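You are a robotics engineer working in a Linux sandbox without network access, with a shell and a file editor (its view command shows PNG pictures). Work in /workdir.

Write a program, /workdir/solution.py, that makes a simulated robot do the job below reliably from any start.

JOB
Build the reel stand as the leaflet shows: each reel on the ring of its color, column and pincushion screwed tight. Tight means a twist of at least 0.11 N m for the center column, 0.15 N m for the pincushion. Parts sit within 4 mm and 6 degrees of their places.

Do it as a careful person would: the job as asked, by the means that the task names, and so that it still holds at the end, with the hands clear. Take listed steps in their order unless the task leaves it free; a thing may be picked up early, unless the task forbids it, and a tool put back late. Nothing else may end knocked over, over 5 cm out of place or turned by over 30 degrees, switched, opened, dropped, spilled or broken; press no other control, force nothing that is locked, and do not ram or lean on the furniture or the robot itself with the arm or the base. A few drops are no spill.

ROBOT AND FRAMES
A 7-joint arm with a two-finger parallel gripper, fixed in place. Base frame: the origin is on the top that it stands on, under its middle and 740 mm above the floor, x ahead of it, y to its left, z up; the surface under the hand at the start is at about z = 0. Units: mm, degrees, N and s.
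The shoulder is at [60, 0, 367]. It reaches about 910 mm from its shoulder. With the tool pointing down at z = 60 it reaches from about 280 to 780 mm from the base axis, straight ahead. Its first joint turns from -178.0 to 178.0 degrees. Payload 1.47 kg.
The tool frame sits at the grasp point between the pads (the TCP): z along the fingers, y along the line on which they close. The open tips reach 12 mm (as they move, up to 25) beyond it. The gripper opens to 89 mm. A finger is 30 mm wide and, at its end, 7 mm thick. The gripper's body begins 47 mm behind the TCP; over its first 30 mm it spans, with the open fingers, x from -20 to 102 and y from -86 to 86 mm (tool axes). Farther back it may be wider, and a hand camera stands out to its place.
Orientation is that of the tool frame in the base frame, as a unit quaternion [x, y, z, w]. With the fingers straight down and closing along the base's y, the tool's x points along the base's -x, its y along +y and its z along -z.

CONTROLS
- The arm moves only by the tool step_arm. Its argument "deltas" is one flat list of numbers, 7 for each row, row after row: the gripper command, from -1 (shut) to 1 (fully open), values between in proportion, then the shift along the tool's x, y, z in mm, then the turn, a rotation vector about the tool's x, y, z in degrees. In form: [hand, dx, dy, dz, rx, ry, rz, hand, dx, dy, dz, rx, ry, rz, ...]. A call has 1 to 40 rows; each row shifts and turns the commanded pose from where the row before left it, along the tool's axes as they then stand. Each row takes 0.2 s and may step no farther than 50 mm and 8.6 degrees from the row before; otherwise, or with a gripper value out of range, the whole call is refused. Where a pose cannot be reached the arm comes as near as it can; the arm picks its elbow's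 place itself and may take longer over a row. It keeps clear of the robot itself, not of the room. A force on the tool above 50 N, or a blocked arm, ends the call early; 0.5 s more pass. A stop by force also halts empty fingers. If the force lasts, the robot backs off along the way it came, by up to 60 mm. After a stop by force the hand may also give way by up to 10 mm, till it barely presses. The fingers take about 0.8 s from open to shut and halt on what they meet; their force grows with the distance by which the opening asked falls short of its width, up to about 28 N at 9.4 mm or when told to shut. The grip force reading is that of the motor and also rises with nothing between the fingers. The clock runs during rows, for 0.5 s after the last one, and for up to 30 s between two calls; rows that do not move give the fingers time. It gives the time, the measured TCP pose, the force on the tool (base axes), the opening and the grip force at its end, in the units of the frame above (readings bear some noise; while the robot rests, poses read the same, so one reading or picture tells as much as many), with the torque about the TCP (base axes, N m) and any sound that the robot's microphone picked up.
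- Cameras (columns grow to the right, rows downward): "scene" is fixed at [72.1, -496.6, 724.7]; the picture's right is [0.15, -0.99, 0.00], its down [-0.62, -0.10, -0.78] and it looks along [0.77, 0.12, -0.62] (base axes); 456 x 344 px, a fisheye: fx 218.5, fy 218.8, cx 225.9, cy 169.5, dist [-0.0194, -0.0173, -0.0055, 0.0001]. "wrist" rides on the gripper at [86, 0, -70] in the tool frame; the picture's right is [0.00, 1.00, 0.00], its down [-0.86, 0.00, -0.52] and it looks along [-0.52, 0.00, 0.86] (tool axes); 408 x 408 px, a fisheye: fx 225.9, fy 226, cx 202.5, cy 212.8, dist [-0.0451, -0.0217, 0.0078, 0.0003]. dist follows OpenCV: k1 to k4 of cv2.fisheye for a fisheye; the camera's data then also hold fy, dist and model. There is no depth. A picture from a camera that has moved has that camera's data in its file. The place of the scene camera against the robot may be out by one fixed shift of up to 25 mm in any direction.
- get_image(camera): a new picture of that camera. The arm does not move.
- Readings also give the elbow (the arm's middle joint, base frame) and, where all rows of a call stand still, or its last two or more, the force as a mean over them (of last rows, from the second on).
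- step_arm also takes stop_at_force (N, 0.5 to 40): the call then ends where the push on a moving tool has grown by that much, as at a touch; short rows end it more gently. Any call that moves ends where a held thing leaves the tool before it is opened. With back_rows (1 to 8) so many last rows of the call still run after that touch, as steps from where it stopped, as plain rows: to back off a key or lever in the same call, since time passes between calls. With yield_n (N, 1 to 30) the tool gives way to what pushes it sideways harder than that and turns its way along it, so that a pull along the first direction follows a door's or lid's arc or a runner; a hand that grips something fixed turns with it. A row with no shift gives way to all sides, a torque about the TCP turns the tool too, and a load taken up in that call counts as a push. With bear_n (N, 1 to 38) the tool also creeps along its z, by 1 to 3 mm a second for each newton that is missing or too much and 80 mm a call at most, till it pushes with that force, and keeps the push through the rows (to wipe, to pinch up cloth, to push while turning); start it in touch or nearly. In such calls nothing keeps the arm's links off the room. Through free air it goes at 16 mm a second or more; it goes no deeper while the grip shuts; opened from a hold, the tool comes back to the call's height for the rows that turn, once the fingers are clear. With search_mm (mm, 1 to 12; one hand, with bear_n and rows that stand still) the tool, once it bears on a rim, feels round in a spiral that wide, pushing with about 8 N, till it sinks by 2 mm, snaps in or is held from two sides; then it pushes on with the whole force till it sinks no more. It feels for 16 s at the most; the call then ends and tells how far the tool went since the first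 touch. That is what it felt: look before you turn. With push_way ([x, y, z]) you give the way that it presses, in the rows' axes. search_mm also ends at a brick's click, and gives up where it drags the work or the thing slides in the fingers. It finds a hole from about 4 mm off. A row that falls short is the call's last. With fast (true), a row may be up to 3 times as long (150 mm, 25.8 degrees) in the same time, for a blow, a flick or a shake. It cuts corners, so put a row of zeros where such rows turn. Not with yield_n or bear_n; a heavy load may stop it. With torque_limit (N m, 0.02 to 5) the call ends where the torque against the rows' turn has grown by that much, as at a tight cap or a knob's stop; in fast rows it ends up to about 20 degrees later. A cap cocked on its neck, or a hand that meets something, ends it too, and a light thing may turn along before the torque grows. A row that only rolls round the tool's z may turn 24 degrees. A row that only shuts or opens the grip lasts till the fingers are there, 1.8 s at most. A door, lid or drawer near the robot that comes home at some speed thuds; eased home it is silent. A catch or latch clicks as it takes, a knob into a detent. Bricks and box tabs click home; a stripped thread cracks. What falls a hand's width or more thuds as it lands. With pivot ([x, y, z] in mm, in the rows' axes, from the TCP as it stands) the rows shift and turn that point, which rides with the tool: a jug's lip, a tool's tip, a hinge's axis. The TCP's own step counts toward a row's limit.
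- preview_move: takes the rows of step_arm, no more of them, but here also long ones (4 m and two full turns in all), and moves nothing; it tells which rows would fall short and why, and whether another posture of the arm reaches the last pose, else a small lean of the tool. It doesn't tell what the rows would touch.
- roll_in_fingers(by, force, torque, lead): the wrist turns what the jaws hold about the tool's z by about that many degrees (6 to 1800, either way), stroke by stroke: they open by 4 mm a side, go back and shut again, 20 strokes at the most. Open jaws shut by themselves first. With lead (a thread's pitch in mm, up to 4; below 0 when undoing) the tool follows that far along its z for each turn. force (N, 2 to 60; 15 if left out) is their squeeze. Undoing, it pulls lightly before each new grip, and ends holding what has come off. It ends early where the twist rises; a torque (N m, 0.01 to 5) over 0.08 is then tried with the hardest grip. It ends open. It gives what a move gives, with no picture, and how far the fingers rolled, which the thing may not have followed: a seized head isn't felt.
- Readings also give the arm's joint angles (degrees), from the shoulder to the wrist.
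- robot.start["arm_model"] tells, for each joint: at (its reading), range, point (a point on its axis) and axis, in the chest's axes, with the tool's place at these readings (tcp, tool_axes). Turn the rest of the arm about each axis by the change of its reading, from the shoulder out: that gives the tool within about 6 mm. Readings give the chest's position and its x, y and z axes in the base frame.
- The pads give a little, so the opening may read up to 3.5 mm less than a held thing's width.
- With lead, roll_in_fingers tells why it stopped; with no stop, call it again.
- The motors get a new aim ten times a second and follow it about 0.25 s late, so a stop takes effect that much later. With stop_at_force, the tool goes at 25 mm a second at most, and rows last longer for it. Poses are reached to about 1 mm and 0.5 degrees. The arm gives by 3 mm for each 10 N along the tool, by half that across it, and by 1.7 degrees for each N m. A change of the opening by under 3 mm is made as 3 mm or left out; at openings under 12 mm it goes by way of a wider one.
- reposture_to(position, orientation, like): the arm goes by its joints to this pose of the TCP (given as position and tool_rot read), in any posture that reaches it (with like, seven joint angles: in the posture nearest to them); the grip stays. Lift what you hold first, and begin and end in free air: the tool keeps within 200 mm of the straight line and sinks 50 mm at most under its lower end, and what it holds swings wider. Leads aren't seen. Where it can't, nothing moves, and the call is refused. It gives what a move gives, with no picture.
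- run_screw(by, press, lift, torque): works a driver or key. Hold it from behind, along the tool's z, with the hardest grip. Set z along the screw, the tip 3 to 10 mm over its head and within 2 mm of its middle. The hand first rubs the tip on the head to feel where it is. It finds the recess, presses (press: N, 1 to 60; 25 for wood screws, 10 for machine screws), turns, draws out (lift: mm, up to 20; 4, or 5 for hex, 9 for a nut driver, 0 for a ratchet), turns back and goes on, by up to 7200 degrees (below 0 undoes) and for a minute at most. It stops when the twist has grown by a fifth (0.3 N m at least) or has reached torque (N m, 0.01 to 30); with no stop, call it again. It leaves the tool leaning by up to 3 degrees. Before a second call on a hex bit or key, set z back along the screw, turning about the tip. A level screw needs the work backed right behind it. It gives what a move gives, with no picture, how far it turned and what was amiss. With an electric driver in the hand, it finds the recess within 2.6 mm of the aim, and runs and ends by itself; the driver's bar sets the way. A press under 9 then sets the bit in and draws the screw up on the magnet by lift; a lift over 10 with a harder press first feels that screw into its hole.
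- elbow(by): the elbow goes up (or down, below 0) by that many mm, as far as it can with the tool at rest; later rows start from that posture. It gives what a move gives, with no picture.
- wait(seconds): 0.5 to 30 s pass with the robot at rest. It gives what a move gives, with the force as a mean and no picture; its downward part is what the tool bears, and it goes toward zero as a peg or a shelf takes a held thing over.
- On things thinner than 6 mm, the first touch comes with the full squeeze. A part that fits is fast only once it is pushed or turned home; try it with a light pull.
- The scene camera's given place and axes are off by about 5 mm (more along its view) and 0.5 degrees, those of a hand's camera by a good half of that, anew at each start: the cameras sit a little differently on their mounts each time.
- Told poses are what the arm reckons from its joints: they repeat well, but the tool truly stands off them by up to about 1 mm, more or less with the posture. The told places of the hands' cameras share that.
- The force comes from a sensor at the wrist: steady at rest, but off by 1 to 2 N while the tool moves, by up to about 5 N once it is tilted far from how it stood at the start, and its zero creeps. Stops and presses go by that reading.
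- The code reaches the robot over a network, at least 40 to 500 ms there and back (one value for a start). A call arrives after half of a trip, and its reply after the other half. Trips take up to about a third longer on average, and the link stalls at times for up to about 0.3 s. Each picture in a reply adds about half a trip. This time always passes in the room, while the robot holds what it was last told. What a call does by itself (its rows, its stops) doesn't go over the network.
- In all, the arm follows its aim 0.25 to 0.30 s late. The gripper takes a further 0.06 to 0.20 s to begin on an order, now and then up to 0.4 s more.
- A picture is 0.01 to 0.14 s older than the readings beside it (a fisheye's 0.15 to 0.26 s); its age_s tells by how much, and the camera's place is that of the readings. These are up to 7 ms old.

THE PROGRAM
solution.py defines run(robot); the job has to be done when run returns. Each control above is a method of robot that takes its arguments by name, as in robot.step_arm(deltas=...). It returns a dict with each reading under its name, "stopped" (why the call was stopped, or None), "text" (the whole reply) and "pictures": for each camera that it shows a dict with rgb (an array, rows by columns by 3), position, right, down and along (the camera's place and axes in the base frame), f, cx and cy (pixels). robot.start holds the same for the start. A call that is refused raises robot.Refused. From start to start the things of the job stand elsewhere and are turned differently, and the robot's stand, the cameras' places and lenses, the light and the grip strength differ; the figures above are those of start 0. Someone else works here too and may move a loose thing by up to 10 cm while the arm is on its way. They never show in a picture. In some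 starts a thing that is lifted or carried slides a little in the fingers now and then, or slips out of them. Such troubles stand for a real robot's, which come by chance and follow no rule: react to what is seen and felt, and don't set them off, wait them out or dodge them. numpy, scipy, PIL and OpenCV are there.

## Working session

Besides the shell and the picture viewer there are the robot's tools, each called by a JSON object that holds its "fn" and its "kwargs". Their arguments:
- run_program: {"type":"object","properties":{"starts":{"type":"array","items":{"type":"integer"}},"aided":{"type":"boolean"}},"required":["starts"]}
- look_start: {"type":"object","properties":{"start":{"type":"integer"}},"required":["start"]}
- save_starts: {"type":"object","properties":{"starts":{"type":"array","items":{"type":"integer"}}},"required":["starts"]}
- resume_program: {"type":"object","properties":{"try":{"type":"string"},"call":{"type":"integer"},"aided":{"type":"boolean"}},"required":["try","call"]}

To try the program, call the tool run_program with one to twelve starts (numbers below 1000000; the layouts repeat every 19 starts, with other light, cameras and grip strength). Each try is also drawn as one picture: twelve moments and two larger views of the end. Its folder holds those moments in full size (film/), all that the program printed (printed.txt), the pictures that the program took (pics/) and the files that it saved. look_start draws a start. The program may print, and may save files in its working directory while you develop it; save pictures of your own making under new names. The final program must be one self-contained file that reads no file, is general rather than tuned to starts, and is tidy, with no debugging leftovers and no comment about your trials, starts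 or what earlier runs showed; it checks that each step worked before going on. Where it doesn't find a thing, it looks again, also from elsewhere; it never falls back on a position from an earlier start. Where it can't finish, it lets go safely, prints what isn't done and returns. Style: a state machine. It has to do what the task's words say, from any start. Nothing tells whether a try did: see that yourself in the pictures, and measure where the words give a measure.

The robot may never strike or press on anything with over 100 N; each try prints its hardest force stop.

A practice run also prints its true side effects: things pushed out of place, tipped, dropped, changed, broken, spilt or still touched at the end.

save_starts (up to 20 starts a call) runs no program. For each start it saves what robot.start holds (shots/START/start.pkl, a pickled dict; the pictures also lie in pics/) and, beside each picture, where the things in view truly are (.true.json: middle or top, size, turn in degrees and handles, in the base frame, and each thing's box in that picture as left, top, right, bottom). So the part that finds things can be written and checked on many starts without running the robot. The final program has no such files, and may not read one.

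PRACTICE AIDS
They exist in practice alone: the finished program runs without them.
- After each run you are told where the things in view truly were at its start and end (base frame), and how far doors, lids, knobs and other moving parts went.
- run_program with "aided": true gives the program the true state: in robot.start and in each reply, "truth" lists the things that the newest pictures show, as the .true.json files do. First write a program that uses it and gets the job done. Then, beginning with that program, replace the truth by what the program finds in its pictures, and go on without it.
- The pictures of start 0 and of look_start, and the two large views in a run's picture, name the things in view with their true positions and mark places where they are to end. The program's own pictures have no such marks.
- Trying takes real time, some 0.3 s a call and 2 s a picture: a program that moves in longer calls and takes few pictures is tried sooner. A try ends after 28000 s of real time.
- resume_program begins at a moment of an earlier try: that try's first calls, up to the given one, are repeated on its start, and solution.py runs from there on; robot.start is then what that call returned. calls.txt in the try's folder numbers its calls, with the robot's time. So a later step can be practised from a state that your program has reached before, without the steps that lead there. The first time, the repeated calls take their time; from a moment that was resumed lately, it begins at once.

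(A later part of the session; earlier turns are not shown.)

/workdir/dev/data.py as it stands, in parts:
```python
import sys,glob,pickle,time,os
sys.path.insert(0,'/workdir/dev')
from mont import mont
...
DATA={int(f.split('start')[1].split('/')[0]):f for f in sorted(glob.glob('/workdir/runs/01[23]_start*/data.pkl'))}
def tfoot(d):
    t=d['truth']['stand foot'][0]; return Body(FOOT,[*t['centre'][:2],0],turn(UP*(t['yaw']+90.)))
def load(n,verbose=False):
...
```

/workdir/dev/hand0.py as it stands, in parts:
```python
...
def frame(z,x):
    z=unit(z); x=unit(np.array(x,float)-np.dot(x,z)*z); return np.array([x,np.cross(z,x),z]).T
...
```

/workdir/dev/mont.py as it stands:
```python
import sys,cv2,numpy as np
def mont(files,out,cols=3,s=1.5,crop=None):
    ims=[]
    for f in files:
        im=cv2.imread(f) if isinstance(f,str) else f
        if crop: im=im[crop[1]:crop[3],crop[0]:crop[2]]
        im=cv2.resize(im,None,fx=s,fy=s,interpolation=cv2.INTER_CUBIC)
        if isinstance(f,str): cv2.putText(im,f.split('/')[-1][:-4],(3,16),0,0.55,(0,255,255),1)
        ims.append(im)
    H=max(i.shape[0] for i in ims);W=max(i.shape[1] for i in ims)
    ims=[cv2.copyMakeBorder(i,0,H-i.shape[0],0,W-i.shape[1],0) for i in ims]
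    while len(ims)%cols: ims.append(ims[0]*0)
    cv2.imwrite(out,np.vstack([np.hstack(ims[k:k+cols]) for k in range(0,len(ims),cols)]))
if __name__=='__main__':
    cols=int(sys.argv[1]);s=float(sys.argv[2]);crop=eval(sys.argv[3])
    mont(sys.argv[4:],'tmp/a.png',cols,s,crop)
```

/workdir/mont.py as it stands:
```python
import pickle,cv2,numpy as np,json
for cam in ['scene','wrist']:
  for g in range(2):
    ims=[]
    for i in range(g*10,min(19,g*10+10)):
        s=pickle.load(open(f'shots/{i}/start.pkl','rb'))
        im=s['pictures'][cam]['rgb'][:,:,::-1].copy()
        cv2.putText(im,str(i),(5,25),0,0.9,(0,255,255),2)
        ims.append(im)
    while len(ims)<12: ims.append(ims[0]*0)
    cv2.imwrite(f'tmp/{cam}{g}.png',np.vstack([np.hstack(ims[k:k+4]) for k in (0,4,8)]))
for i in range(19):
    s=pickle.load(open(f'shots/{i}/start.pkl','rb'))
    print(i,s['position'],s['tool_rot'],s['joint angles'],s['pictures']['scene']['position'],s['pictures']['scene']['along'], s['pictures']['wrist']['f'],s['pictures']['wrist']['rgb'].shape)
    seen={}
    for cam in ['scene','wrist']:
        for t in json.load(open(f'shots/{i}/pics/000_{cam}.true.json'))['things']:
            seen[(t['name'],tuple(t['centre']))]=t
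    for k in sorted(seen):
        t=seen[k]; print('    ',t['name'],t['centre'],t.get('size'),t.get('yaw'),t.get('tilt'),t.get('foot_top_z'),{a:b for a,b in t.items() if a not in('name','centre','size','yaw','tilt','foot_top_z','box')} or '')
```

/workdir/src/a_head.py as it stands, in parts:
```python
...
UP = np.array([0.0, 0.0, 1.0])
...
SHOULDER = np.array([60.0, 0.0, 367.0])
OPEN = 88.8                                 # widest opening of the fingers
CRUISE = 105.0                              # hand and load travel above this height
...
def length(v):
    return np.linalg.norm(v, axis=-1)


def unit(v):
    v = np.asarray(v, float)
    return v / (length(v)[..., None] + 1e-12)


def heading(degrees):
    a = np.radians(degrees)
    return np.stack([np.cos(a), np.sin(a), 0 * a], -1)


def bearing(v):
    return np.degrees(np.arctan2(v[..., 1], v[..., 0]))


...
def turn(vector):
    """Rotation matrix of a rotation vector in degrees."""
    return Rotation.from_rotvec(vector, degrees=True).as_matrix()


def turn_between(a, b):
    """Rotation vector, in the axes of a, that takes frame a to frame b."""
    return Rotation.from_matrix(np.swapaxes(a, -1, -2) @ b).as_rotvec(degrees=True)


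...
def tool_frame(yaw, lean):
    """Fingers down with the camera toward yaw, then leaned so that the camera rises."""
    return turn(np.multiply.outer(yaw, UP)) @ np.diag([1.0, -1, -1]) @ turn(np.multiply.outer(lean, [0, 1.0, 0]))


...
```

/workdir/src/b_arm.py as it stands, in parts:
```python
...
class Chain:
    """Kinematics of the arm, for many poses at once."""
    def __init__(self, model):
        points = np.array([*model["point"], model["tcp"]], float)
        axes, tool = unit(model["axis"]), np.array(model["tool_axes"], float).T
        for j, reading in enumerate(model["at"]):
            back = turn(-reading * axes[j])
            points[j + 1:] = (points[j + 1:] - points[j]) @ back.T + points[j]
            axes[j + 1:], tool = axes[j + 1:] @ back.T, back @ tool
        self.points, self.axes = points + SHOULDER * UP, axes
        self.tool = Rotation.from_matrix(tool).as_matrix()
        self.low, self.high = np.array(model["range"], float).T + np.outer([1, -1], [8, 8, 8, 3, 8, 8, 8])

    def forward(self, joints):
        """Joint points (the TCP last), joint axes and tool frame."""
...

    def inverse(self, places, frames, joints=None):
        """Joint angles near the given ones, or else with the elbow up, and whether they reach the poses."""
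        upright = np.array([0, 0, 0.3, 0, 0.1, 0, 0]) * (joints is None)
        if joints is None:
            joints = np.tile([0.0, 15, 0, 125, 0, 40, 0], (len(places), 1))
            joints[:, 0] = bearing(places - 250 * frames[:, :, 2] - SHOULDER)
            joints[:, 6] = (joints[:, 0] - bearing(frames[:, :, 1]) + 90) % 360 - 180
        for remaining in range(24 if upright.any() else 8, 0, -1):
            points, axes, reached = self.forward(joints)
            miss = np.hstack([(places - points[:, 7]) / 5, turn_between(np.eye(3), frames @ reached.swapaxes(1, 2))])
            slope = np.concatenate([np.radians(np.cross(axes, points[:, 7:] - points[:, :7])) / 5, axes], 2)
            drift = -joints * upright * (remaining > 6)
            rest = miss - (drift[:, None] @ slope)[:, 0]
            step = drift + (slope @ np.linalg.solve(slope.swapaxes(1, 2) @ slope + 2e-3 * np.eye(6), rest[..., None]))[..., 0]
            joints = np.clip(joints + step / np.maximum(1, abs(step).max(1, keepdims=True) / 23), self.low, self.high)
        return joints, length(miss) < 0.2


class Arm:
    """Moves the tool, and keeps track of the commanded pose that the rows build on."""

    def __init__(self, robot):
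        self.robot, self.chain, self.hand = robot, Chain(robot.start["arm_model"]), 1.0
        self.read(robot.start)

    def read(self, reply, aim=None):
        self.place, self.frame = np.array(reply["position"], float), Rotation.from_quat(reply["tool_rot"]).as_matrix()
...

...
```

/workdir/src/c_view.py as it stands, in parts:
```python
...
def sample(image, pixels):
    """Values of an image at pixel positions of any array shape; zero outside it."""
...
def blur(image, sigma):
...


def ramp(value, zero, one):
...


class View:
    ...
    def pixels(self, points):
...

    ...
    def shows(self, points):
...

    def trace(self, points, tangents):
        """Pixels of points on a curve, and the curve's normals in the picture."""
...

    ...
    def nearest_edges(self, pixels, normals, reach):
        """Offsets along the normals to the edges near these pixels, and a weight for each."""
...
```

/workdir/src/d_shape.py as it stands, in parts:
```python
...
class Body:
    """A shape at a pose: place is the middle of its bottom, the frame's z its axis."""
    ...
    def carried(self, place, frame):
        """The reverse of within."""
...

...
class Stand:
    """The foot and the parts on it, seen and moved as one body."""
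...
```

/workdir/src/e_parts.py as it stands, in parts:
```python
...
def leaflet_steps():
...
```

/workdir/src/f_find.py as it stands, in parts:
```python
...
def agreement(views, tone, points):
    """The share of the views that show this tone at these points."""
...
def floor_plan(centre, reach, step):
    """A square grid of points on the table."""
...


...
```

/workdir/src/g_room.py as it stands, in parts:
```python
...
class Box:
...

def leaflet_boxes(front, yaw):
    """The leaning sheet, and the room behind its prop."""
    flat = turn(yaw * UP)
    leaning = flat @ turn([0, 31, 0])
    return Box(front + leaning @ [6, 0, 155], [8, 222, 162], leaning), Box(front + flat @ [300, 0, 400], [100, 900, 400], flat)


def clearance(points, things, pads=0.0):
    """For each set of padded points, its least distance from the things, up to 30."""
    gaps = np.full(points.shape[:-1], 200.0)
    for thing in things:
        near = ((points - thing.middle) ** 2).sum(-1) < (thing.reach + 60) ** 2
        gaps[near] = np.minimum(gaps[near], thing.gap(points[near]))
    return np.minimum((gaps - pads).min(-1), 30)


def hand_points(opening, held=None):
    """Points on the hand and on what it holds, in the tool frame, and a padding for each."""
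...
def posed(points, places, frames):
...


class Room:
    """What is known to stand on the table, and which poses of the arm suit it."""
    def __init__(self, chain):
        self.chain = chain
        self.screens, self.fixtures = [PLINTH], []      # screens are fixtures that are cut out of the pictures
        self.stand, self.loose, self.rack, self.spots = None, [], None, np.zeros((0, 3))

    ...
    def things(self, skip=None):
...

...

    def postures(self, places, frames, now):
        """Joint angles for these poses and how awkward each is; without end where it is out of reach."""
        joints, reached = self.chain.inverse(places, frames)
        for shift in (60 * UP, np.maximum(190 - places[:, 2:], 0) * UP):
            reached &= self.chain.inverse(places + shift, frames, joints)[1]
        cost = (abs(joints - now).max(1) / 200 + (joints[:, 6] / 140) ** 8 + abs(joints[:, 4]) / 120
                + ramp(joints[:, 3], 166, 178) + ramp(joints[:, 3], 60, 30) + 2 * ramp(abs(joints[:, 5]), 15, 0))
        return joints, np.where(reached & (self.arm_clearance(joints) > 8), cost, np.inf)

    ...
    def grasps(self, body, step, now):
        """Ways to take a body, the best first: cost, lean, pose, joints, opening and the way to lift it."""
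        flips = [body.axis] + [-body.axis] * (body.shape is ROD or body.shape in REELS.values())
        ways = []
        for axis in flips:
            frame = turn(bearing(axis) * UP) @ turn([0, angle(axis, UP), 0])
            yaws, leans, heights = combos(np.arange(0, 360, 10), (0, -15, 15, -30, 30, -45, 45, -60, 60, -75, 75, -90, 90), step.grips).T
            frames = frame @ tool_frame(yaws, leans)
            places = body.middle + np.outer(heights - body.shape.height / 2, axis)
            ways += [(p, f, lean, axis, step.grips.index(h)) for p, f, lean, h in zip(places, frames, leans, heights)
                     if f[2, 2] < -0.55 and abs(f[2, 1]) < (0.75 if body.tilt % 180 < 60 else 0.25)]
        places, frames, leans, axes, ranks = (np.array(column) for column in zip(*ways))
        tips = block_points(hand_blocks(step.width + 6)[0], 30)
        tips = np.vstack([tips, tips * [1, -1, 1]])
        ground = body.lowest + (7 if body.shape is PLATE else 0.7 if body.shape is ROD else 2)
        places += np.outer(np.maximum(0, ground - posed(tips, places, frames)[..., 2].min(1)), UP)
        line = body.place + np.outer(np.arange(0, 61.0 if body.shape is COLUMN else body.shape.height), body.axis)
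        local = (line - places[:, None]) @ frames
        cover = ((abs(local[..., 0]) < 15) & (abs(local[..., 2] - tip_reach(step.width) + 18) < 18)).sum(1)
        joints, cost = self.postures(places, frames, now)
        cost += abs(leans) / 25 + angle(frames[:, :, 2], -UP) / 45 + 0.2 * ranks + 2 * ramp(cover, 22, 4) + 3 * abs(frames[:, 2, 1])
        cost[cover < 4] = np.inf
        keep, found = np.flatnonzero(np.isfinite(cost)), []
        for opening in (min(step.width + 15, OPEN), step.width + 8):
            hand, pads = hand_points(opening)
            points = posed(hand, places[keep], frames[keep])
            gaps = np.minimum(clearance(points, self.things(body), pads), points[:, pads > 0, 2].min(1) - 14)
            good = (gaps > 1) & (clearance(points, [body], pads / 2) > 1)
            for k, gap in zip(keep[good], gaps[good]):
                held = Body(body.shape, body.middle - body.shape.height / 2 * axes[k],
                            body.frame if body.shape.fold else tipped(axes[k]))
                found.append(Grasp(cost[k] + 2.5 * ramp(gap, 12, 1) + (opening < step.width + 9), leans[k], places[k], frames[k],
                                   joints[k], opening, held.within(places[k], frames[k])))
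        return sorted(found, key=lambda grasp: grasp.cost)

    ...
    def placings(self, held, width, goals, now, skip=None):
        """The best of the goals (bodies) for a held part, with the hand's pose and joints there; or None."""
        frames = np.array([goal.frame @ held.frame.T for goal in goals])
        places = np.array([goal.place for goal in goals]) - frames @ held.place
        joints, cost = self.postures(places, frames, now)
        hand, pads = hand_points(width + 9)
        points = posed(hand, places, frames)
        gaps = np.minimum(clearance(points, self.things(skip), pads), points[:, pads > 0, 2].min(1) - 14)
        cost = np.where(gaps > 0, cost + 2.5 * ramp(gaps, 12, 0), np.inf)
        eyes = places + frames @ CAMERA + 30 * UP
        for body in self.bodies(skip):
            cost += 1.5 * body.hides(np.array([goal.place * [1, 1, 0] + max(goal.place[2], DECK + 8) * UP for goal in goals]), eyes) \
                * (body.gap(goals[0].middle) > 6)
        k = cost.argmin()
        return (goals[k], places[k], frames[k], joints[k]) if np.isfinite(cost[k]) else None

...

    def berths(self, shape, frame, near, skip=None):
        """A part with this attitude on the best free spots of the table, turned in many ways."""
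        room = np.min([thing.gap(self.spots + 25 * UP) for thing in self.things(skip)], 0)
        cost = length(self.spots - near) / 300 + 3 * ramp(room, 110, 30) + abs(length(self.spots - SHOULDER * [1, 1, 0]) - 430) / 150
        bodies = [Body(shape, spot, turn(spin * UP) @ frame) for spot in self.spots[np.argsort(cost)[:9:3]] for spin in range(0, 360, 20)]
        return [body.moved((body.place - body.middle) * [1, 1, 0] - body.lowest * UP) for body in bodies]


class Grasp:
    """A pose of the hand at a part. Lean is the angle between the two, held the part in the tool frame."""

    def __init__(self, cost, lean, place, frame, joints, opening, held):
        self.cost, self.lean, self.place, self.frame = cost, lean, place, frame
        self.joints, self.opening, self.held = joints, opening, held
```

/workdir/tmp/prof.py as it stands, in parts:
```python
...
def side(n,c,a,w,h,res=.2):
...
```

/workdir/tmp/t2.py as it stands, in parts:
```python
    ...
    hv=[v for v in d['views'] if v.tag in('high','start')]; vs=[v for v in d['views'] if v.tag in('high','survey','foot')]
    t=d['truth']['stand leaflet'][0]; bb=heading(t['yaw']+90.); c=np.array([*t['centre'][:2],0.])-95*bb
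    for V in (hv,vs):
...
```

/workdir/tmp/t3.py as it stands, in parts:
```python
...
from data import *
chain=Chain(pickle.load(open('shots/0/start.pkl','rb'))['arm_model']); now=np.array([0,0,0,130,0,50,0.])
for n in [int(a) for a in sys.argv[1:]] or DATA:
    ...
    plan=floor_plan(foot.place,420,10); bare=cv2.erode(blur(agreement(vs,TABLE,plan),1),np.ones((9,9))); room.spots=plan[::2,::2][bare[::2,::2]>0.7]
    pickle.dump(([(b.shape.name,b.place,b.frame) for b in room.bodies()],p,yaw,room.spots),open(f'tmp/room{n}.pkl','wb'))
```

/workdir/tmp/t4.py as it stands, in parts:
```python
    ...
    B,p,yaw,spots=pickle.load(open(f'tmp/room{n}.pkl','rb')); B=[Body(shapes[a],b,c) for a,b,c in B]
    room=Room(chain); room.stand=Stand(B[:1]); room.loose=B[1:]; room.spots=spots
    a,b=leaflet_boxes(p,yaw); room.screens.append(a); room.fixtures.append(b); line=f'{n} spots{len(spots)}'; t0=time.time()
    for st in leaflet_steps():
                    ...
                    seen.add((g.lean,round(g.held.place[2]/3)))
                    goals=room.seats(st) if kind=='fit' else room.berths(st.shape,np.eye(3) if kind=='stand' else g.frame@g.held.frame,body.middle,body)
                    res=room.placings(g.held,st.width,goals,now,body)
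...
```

```bash
cd /workdir && python3 - <<'E'
s=open('src/b_arm.py').read()
a=s.index('    def inverse'); b=s.index('class Arm')
s=s[:a]+'''    def inverse(self, places, frames, joints=None):
        """Joint angles near the given ones, or else with the elbow up, and whether they reach the poses.
        Where the elbow would fold too far, it swings out to the side."""
        fresh = joints is None
        if fresh:
            joints = np.tile([0.0, 15, 0, 125, 0, 40, 0], (len(places), 1))
            joints[:, 0] = bearing(places - 250 * frames[:, :, 2] - SHOULDER)
            joints[:, 6] = (joints[:, 0] - bearing(frames[:, :, 1]) + 90) % 360 - 180
        for remaining in range(28 if fresh else 14, 0, -1):
            points, axes, reached = self.forward(joints)
            fold = np.minimum(FOLDED - joints[:, 3:4], 0) * 0.5
            miss = np.hstack([(places - points[:, 7]) / 5, turn_between(np.eye(3), frames @ reached.swapaxes(1, 2)), fold])
            slope = np.concatenate([np.radians(np.cross(axes, points[:, 7:] - points[:, :7])) / 5, axes,
                                    0.5 * (fold[..., None] < 0) * np.eye(7)[:, 3:4]], 2)
            drift = (2 - joints) * [0, 0, 0.3, 0, 0.1, 0, 0] * (fresh and remaining > 16)
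            rest = miss - (drift[:, None] @ slope)[:, 0]
            step = drift + (slope @ np.linalg.solve(slope.swapaxes(1, 2) @ slope + 1e-3 * np.eye(7), rest[..., None]))[..., 0]
            joints = np.clip(joints + step / np.maximum(1, abs(step).max(1, keepdims=True) / 20), self.low, self.high)
        return joints, (length(miss[:, :6]) < 0.2) & (joints[:, 3] < FOLDED + 2)


'''+s[b:]
s=s.replace("np.outer([1, -1], [8, 8, 8, 3, 8, 8, 8])","np.outer([1, -1], [8, 8, 8, 0, 8, 8, 8])")
open('src/b_arm.py','w').write(s)
s=open('src/a_head.py').read()
s=s.replace("OPEN = 88.8 ","FOLDED = 176.0                              # the elbow is not bent further than this\nOPEN = 88.8 ")
open('src/a_head.py','w').write(s)
E
export OMP_NUM_THREADS=1 OPENBLAS_NUM_THREADS=1; python3 - <<'E'
import sys; sys.path.insert(0,'/workdir/dev')
from data import *
chain=Chain(pickle.load(open('shots/0/start.pkl','rb'))['arm_model'])
for r in range(140,250,15):
    P=np.array([[60+r,0,z] for z in (40.,80,130,190,300)]); R=tool_frame(np.zeros(5),np.zeros(5)); q,ok=chain.inverse(P,R); q2,ok2=chain.inverse(P*[1,1,0]+190*UP,R,q); print(r,[tuple(x) for x in q[:,[2,3,4]].round().astype(int).tolist()],ok*1,ok2*1)
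def rect(x):
    p=np.array([x[0],x[1],0]); F=turn(UP*x[2])@turn([0,x[3],0]); w,l,z=x[4:7]; s=np.linspace(0.02,.98,40)[:,None]
    C=np.array([[0,-w,z],[0,w,z],[0,w,l],[0,-w,l],[0,-w,z]]); P=np.vstack([C[k]+s*(C[k+1]-C[k]) for k in range(4)]); T=np.repeat(unit(np.diff(C,axis=0)),40,0)
    return p+P@F.T,T@F.T
for n in (39,41,42,43,47,50,57):
    d=load(n); vs=[v for v in d['views']]; B,p,yaw,_=pickle.load(open(f'tmp/room{n}.pkl','rb')); x=np.array([p[0],p[1],yaw,31,210,309,0])
    for reach in (9,6,3,2):
        E=[]
        for v in vs:
            P,T=rect(x); k=v.shows(P); uv,nn=v.trace(P[k],T[k]); o,w=v.nearest_edges(uv,nn,reach); E.append((k,uv+o[:,None]*nn,nn*w[:,None]))
        f=lambda y:np.hstack([((v.pixels(rect(np.r_[y,0])[0][k])-uv)*nn).sum(1) for v,(k,uv,nn) in zip(vs,E)])
        x[:6]=least_squares(f,x[:6],loss='cauchy',f_scale=reach/4).x
    t=d['truth']['stand leaflet'][0]; print(n,((x[:2]-p[:2])@turn(UP*yaw)[:2,:2]).round(1),((x[:2]-t['centre'][:2])@turn(UP*x[2])[:2,:2]).round(1),(x[2]-yaw).round(1),x[3:6])
E
```

```text
140 [(62, 176, 63), (93, 176, 113), (89, 181, 86), (58, 177, 60), (1, 170, 1)] [1 1 0 0 1] [0 1 0 0 0]
155 [(64, 176, 67), (88, 175, 102), (92, 181, 90), (63, 177, 66), (1, 169, 1)] [1 1 0 0 1] [1 1 0 0 0]
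170 [(59, 176, 64), (93, 178, 90), (91, 180, 90), (67, 176, 69), (1, 168, 1)] [1 0 0 0 1] [1 0 0 0 0]
185 [(47, 176, 55), (93, 176, 89), (90, 178, 90), (63, 176, 63), (1, 166, 1)] [1 1 0 1 1] [1 1 1 1 1]
200 [(31, 176, 39), (86, 176, 67), (81, 176, 80), (50, 176, 48), (1, 165, 1)] [1 1 1 1 1] [1 1 1 1 1]
215 [(1, 176, 2), (66, 177, 39), (61, 176, 56), (15, 176, 14), (1, 163, 1)] [1 1 1 1 1] [1 1 1 1 1]
230 [(1, 173, 2), (2, 176, 0), (20, 176, 18), (2, 174, 1), (1, 161, 1)] [1 1 1 1 1] [1 1 1 1 1]
245 [(1, 171, 2), (2, 173, 0), (2, 174, 1), (2, 172, 1), (1, 159, 1)] [1 1 1 1 1] [1 1 1 1 1]
39 [  5.1 -10.1] [-93.9  -2.2] 0.9 [ 28.64 213.04 303.39]
41 [4.3 4.7] [-94.7  -0.2] 0.0 [ 28.54 211.11 255.51]
42 [5.8 1.3] [-93.2  -0.8] 0.5 [ 28.24 212.   273.6 ]
43 [6.9 0.1] [-94.5   0.8] 0.3 [ 28.31 210.8  303.87]
47 [ 6.9 -7. ] [-94.1  -2.9] 1.8 [ 28.67 213.79 303.96]
50 [ 8.6 -7.8] [-94.6   0.3] 0.8 [ 28.15 210.57 302.76]
57 [ 5.7 -5.1] [-92.6  -0.6] 0.9 [ 28.29 211.71 256.17]
```

```bash
cd /workdir && python3 - <<'E'
s=open('src/b_arm.py').read()
s=s.replace("(length(miss[:, :6]) < 0.2) & (joints[:, 3] < FOLDED + 2)","(length(miss[:, :6]) < 0.3) & (joints[:, 3] < FOLDED + 3.5)")
open('src/b_arm.py','w').write(s)
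s=open('src/g_room.py').read()
a=s.index('def leaflet_boxes'); b=s.index('def clearance')
s=s[:a]+'''class Leaflet(Box):
    """The leaning sheet, given by the middle of its front edge and the heading in which it leans."""

    def __init__(self, front, yaw):
        leaning = turn(yaw * UP) @ turn([0, 28.4, 0])
        super().__init__(front + leaning @ [8, 0, 152], [8, 211, 152], leaning)
        self.front, self.yaw = front, yaw
        self.behind = Box(front + 300 * heading(yaw) + 400 * UP, [100, 900, 400], turn(yaw * UP))

    def moved(self, shift, spin):
        return Leaflet(self.middle + shift + turn(spin) @ (self.front - self.middle), self.yaw + spin[2])

    def outline(self, view, others=()):
        corners = self.middle + (self.half * [[-1, -1, -1], [-1, 1, -1], [-1, 1, 1], [-1, -1, 1], [-1, -1, -1]]) @ self.frame.T
        points = np.linspace(corners[:-1], corners[1:], 32)[1:-1].reshape(-1, 3)
        keep = view.shows(points)
        return points[keep], np.tile(unit(np.diff(corners, axis=0)), (30, 1))[keep]


class Ground:
    """Where the table is bare, as the views around a centre show it."""

    def __init__(self, views, centre):
        plan = floor_plan(centre, 600, 10)
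        self.corner = plan[0, 0]
        self.bare = (blur(agreement(views, TABLE, plan), 0.7) > 0.55).astype(np.float32)
        self.spots = plan[::2, ::2][cv2.erode(self.bare, np.ones((9, 9)), borderValue=0)[::2, ::2] > 0]

    def gap(self, points):
        return points[..., 2] - 12 * (1 - sample(self.bare, (points - self.corner)[..., 1::-1] / 10))


'''+s[b:]
s=s.replace("self.stand, self.loose, self.rack, self.spots = None, [], None, np.zeros((0, 3))","self.stand, self.loose, self.rack, self.ground = None, [], None, None")
s=s.replace(" + 2 * ramp(abs(joints[:, 5]), 15, 0))",")")
s=s.replace('''    def postures(self''','''    def hand_clearance(self, places, frames, opening, skip=None):
        """The distance of the hand from the things, and of all but its finger tips from the ground."""
        hand, pads = hand_points(opening)
        points = posed(hand, places, frames)
        return np.minimum(clearance(points, self.things(skip), pads), self.ground.gap(points[:, pads > 0]).min(1) - 3)

    def postures(self''')
s=s.replace('''            points = posed(hand, places[keep], frames[keep])
            gaps = np.minimum(clearance(points, self.things(body), pads), points[:, pads > 0, 2].min(1) - 14)
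            good = (gaps > 1) & (clearance(points, [body], pads / 2) > 1)''','''            gaps = self.hand_clearance(places[keep], frames[keep], opening, body)
            good = (gaps > 0) & (clearance(posed(hand, places[keep], frames[keep]), [body], pads / 2) > 1)''')
s=s.replace('''        hand, pads = hand_points(width + 9)
        points = posed(hand, places, frames)
        gaps = np.minimum(clearance(points, self.things(skip), pads), points[:, pads > 0, 2].min(1) - 14)
''','''        gaps = self.hand_clearance(places, frames, width + 9, skip)
''')
a=s.index('    def berths'); b=s.index('class Grasp')
s=s[:a]+'''    def berths(self, body, near, skip=None):
        """A body, tilted as it is, on the best free spots of the table. If it lies, its top points toward the arm."""
        spots, found = self.ground.spots, []
        room = np.min([thing.gap(spots + 25 * UP) for thing in self.things(skip)], 0)
        cost = length(spots - near) / 300 + 3 * ramp(room, 110, 30) + abs(length(spots - SHOULDER * [1, 1, 0]) - 460) / 120
        for spot in spots[np.argsort(cost)[:12:4]]:
            spins = np.arange(-30, 31, 15) + bearing(SHOULDER - spot) - bearing(body.axis) if body.tilt > 60 else range(0, 360, 20)
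            found += [body.moved((spot - body.middle) * [1, 1, 0] - body.lowest * UP, spin * UP) for spin in spins]
        return found


'''+s[b:]
s=s.replace("(0.75 if body.tilt % 180 < 60 else 0.25)","(0.75 if abs(axis[2]) > 0.5 else 0.4)")
open('src/g_room.py','w').write(s)
E
cat > tmp/t3.py <<'E'
import sys; sys.path.insert(0,'dev')
from data import *
for n in [int(a) for a in sys.argv[1:]] or DATA:
    d=load(n); foot=tfoot(d); B,p,yaw,_=pickle.load(open(f'tmp/room{n}.pkl','rb'))
    vs=[v for v in d['views'] if v.tag in('high','survey','foot')]
    L=Leaflet(p,yaw)
    for k in range(2): L=fit(L,[v for v in vs if v.tag!='survey'],[8,8,0.01,0.003,0.003,2],reaches=(9,6,3,2))
    t=d['truth']['stand leaflet'][0]; print(n,((L.front[:2]-t['centre'][:2])@turn(UP*L.yaw)[:2,:2]).round(1),round((L.yaw-t['yaw']+90)%360-180,1))
    g=Ground(vs,foot.place); pickle.dump((B,L.front,L.yaw,g.__dict__),open(f'tmp/room{n}.pkl','wb'))
E
export OMP_NUM_THREADS=1 OPENBLAS_NUM_THREADS=1; (python3 tmp/t3.py 40 50 39 41 42 43 45 & python3 tmp/t3.py 47 49 51 52 53 55 57; wait) | tr '\n' ';'
python3 - <<'E'
s=open('/workdir/tmp/t4.py').read()
s=s.replace("room.spots=spots","room.ground=Ground.__new__(Ground); room.ground.__dict__=spots")
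s=s.replace("a,b=leaflet_boxes(p,yaw); room.screens.append(a); room.fixtures.append(b); line=f'{n} spots{len(spots)}'","a=Leaflet(p,yaw); room.screens.append(a); room.fixtures.append(a.behind); line=f'{n}'")
s=s.replace("room.berths(st.shape,np.eye(3) if kind=='stand' else g.frame@g.held.frame,body.middle,body)","room.berths(Body(st.shape,np.zeros(3)) if kind=='stand' else g.held.carried(g.place,g.frame),body.middle,body)")
open('/workdir/tmp/t4.py','w').write(s)
E
echo; (python3 tmp/t4.py 40 50 39 41 42 43 45 >tmp/o1.txt & python3 tmp/t4.py 47 49 51 52 53 55 57 > tmp/o2.txt; wait); cat tmp/o1.txt tmp/o2.txt
```

```text
40 [-95.9  -0.2] -0.0;50 [-94.9  -0.4] -0.5;39 [-95.2  -0.6] 0.2;41 [-94.8  -0.3] 0.4;42 [-94.7  -0.4] 0.1;43 [-95.6  -0. ] 0.1;45 [-77.8 241.4] -7.3;47 [-94.9  -0.8] 0.3;49 [-97.2  13.4] 0.2;51 [-94.3  -0.8] -0.5;52 [-95.   -0.4] -0.1;53 [-96.1  -1. ] 0.2;55 [-94.8   0.9] 0.5;57 [-92.8  -0.4] -0.1;
40 | cen shift75/7.2/J4=138 stand-45/3.3/J4=84 fit0/0.5/J4=176 | rod fit0/0.2/J4=169 | rod fit0/0.2/J4=174 | rod fit0/0.2/J4=176 | gre fit0/0.3/J4=169 | red fit0/0.2/J4=173 | blu fit0/0.2/J4=176 | thi fit-30/3.6/J4=171 | top fit0/2.3/J4=176 | pin NONE(32) 10
50 | cen shift-90/4.7/J4=107 stand-45/4.9/J4=81 | rod | rod | rod | gre stand-45/7.5/J4=76 | red | blu | thi fit0/2.3/J4=160 | top fit0/2.0/J4=153 | pin 10
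39 | cen stand-45/9.1/J4=134 | rod | rod | rod | gre fit15/1.3/J4=126 | red | blu fit15/1.7/J4=159 | thi fit0/3.0/J4=147 | top fit0/2.1/J4=141 | pin 7
41 | cen stand-45/7.7/J4=78 | rod | rod | rod fit0/0.3/J4=170 | gre | red | blu fit0/0.2/J4=169 | thi fit-30/4.3/J4=158 | top fit0/2.9/J4=163 | pin stand-15/1.6/J4=111 10
42 | cen stand-45/7.0/J4=151 | rod | rod | rod | gre | red | blu stand-45/3.2/J4=69 | thi fit0/2.4/J4=153 | top fit0/1.9/J4=146 | pin 10
43 | cen shift-90/8.7/J4=112 stand-45/3.2/J4=66 | rod | rod | rod fit0/0.2/J4=174 | gre stand-45/3.4/J4=68 | red fit-15/1.0/J4=160 | blu fit0/0.2/J4=174 | thi fit0/2.5/J4=176 | top fit0/1.8/J4=169 | pin fit0/1.1/J4=168 11
45 | cen stand-45/4.0/J4=65 | rod | rod | rod | gre shift-45/5.5/J4=143 fit15/2.0/J4=140 | red | blu | thi fit-15/3.3/J4=157 | top fit0/1.9/J4=157 | pin fit0/5.7/J4=156 10
47 | cen stand-45/4.0/J4=71 | rod | rod | rod | gre stand-45/5.0/J4=76 | red | blu | thi fit0/2.3/J4=153 | top fit0/1.9/J4=146 | pin 11
49 | cen shift-75/3.8/J4=146 stand-45/3.4/J4=148 | rod | rod | rod fit0/0.2/J4=170 | gre stand-45/4.4/J4=59 | red | blu fit0/0.8/J4=169 | thi fit-30/4.3/J4=158 | top fit0/2.9/J4=163 | pin fit0/1.8/J4=163 10
51 | cen stand-45/3.8/J4=64 | rod | rod | rod | gre stand-45/8.2/J4=64 | red | blu | thi fit-15/2.9/J4=146 | top fit0/1.9/J4=138 | pin 9
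52 | cen stand-45/8.5/J4=73 | rod | rod | rod fit0/0.3/J4=173 | gre | red | blu stand-45/3.2/J4=63 fit0/0.4/J4=173 | thi stand-30/3.3/J4=93 fit0/0.6/J4=170 | top fit0/3.0/J4=166 | pin stand45/4.4/J4=143 11
53 | cen shift75/7.7/J4=140 stand-45/4.2/J4=68 | rod fit-60/5.7/J4=71 | rod | rod | gre stand-45/5.5/J4=68 | red | blu | thi fit0/3.1/J4=158 | top fit0/2.4/J4=153 | pin fit0/5.6/J4=152 9
55 | cen shift90/4.0/J4=128 stand-45/3.3/J4=67 | rod | rod | rod | gre fit15/0.9/J4=140 | red | blu | thi fit-15/3.4/J4=157 | top fit0/2.2/J4=157 | pin 10
57 | cen stand-45/7.8/J4=64 | rod | rod | rod | gre | red | blu fit-15/1.8/J4=111 | thi fit0/1.6/J4=132 | top stand15/2.7/J4=139 fit0/1.9/J4=128 | pin 9
```

```bash
cd /workdir && export OMP_NUM_THREADS=1 OPENBLAS_NUM_THREADS=1; python3 - <<'E'
import sys; sys.path.insert(0,'/workdir/dev')
from data import *
chain=Chain(pickle.load(open('shots/0/start.pkl','rb'))['arm_model']); now=np.array([0,0,0,130,0,50,0.])
shapes={s.name:s for s in [FOOT,ROD,COLUMN,PLATE,CUSHION,THIMBLE,*REELS.values()]}
B,p,yaw,spots=pickle.load(open(f'tmp/room40.pkl','rb')); B=[Body(shapes[a],b,c) for a,b,c in B]
room=Room(chain); room.stand=Stand(B[:1]); room.loose=B[1:2]; room.ground=Ground.__new__(Ground); room.ground.__dict__=spots
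print(B[1].place,B[1].tilt)
for g in room.grasps(B[1],leaflet_steps()[-1],now)[:40:2]:
    hand,pads=hand_points(g.opening,g.held); way=-g.frame[:,2]; shifts = np.outer([15,30, 45, 60, 60, 60], way) + np.outer([0,0, 0, 0, 30, 60], UP)
    print(round(g.cost,1),g.lean,bearing(way).round(),g.opening,g.joints.round(),clearance(g.place + shifts[:, None] + hand @ g.frame.T, room.screens, pads).round())
E
```

```text
[ 147.36 -128.13    8.  ] 0.00011475238697364401
3.1 -30.0 -13.0 70.1 [-37.  17.  -7. 165. -29.  27.  -1.] [ 7.  2.  3. 10. 12. 23.]
3.3 -30.0 -23.0 70.1 [-41.  17.  -5. 164. -22.  28.  -2.] [ 7.  2.  2.  9. 11. 22.]
3.5 -30.0 -33.0 70.1 [-46.  17.  -3. 164. -15.  29.  -1.] [ 7.  2.  1.  8. 10. 22.]
3.8 -30.0 -43.0 70.1 [-50.  17.  -1. 163.  -9.  29.  -1.] [ 7.  2.  0.  7.  9. 21.]
4.1 -30.0 -13.0 63.1 [-37.  17.  -7. 165. -29.  27.  -1.] [ 7.  2.  3. 10. 12. 23.]
4.3 -30.0 -13.0 63.1 [-37.  17.  -7. 165. -30.  27.  -1.] [ 7.  2.  3. 10. 12. 23.]
4.3 -30.0 -23.0 63.1 [-41.  17.  -5. 164. -22.  28.  -2.] [ 7.  2.  2.  9. 11. 22.]
4.5 -30.0 -63.0 70.1 [-60.  17.   2. 163.   3.  29.   1.] [ 7. -1. -2.  4.  6. 20.]
4.5 -30.0 -33.0 63.1 [-46.  17.  -3. 164. -15.  29.  -1.] [ 7.  2.  1.  8. 10. 22.]
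4.7 -30.0 -63.0 70.1 [-60.  18.   2. 163.   3.  29.   1.] [ 7. -1. -2.  4.  6. 20.]
4.8 -30.0 -73.0 70.1 [-65.  17.   4. 163.   9.  29.   2.] [ 6. -1. -2.  3.  5. 20.]
5.0 -30.0 -73.0 70.1 [-65.  18.   4. 163.   9.  29.   2.] [ 6. -1. -2.  3.  5. 20.]
5.1 -30.0 -53.0 63.1 [-55.  17.   0. 163.  -3.  30.   0.] [ 7.  1. -1.  5.  8. 21.]
5.3 -30.0 -53.0 63.1 [-55.  18.   0. 163.  -3.  29.   0.] [ 7.  1. -1.  5.  8. 21.]
5.6 -30.0 -3.0 63.1 [-33.  17.  -8. 166. -38.  26.  -0.] [ 7.  2.  3. 10. 13. 23.]
5.8 -30.0 -73.0 63.1 [-65.  17.   4. 163.   9.  29.   2.] [ 5. -1. -2.  3.  5. 20.]
```

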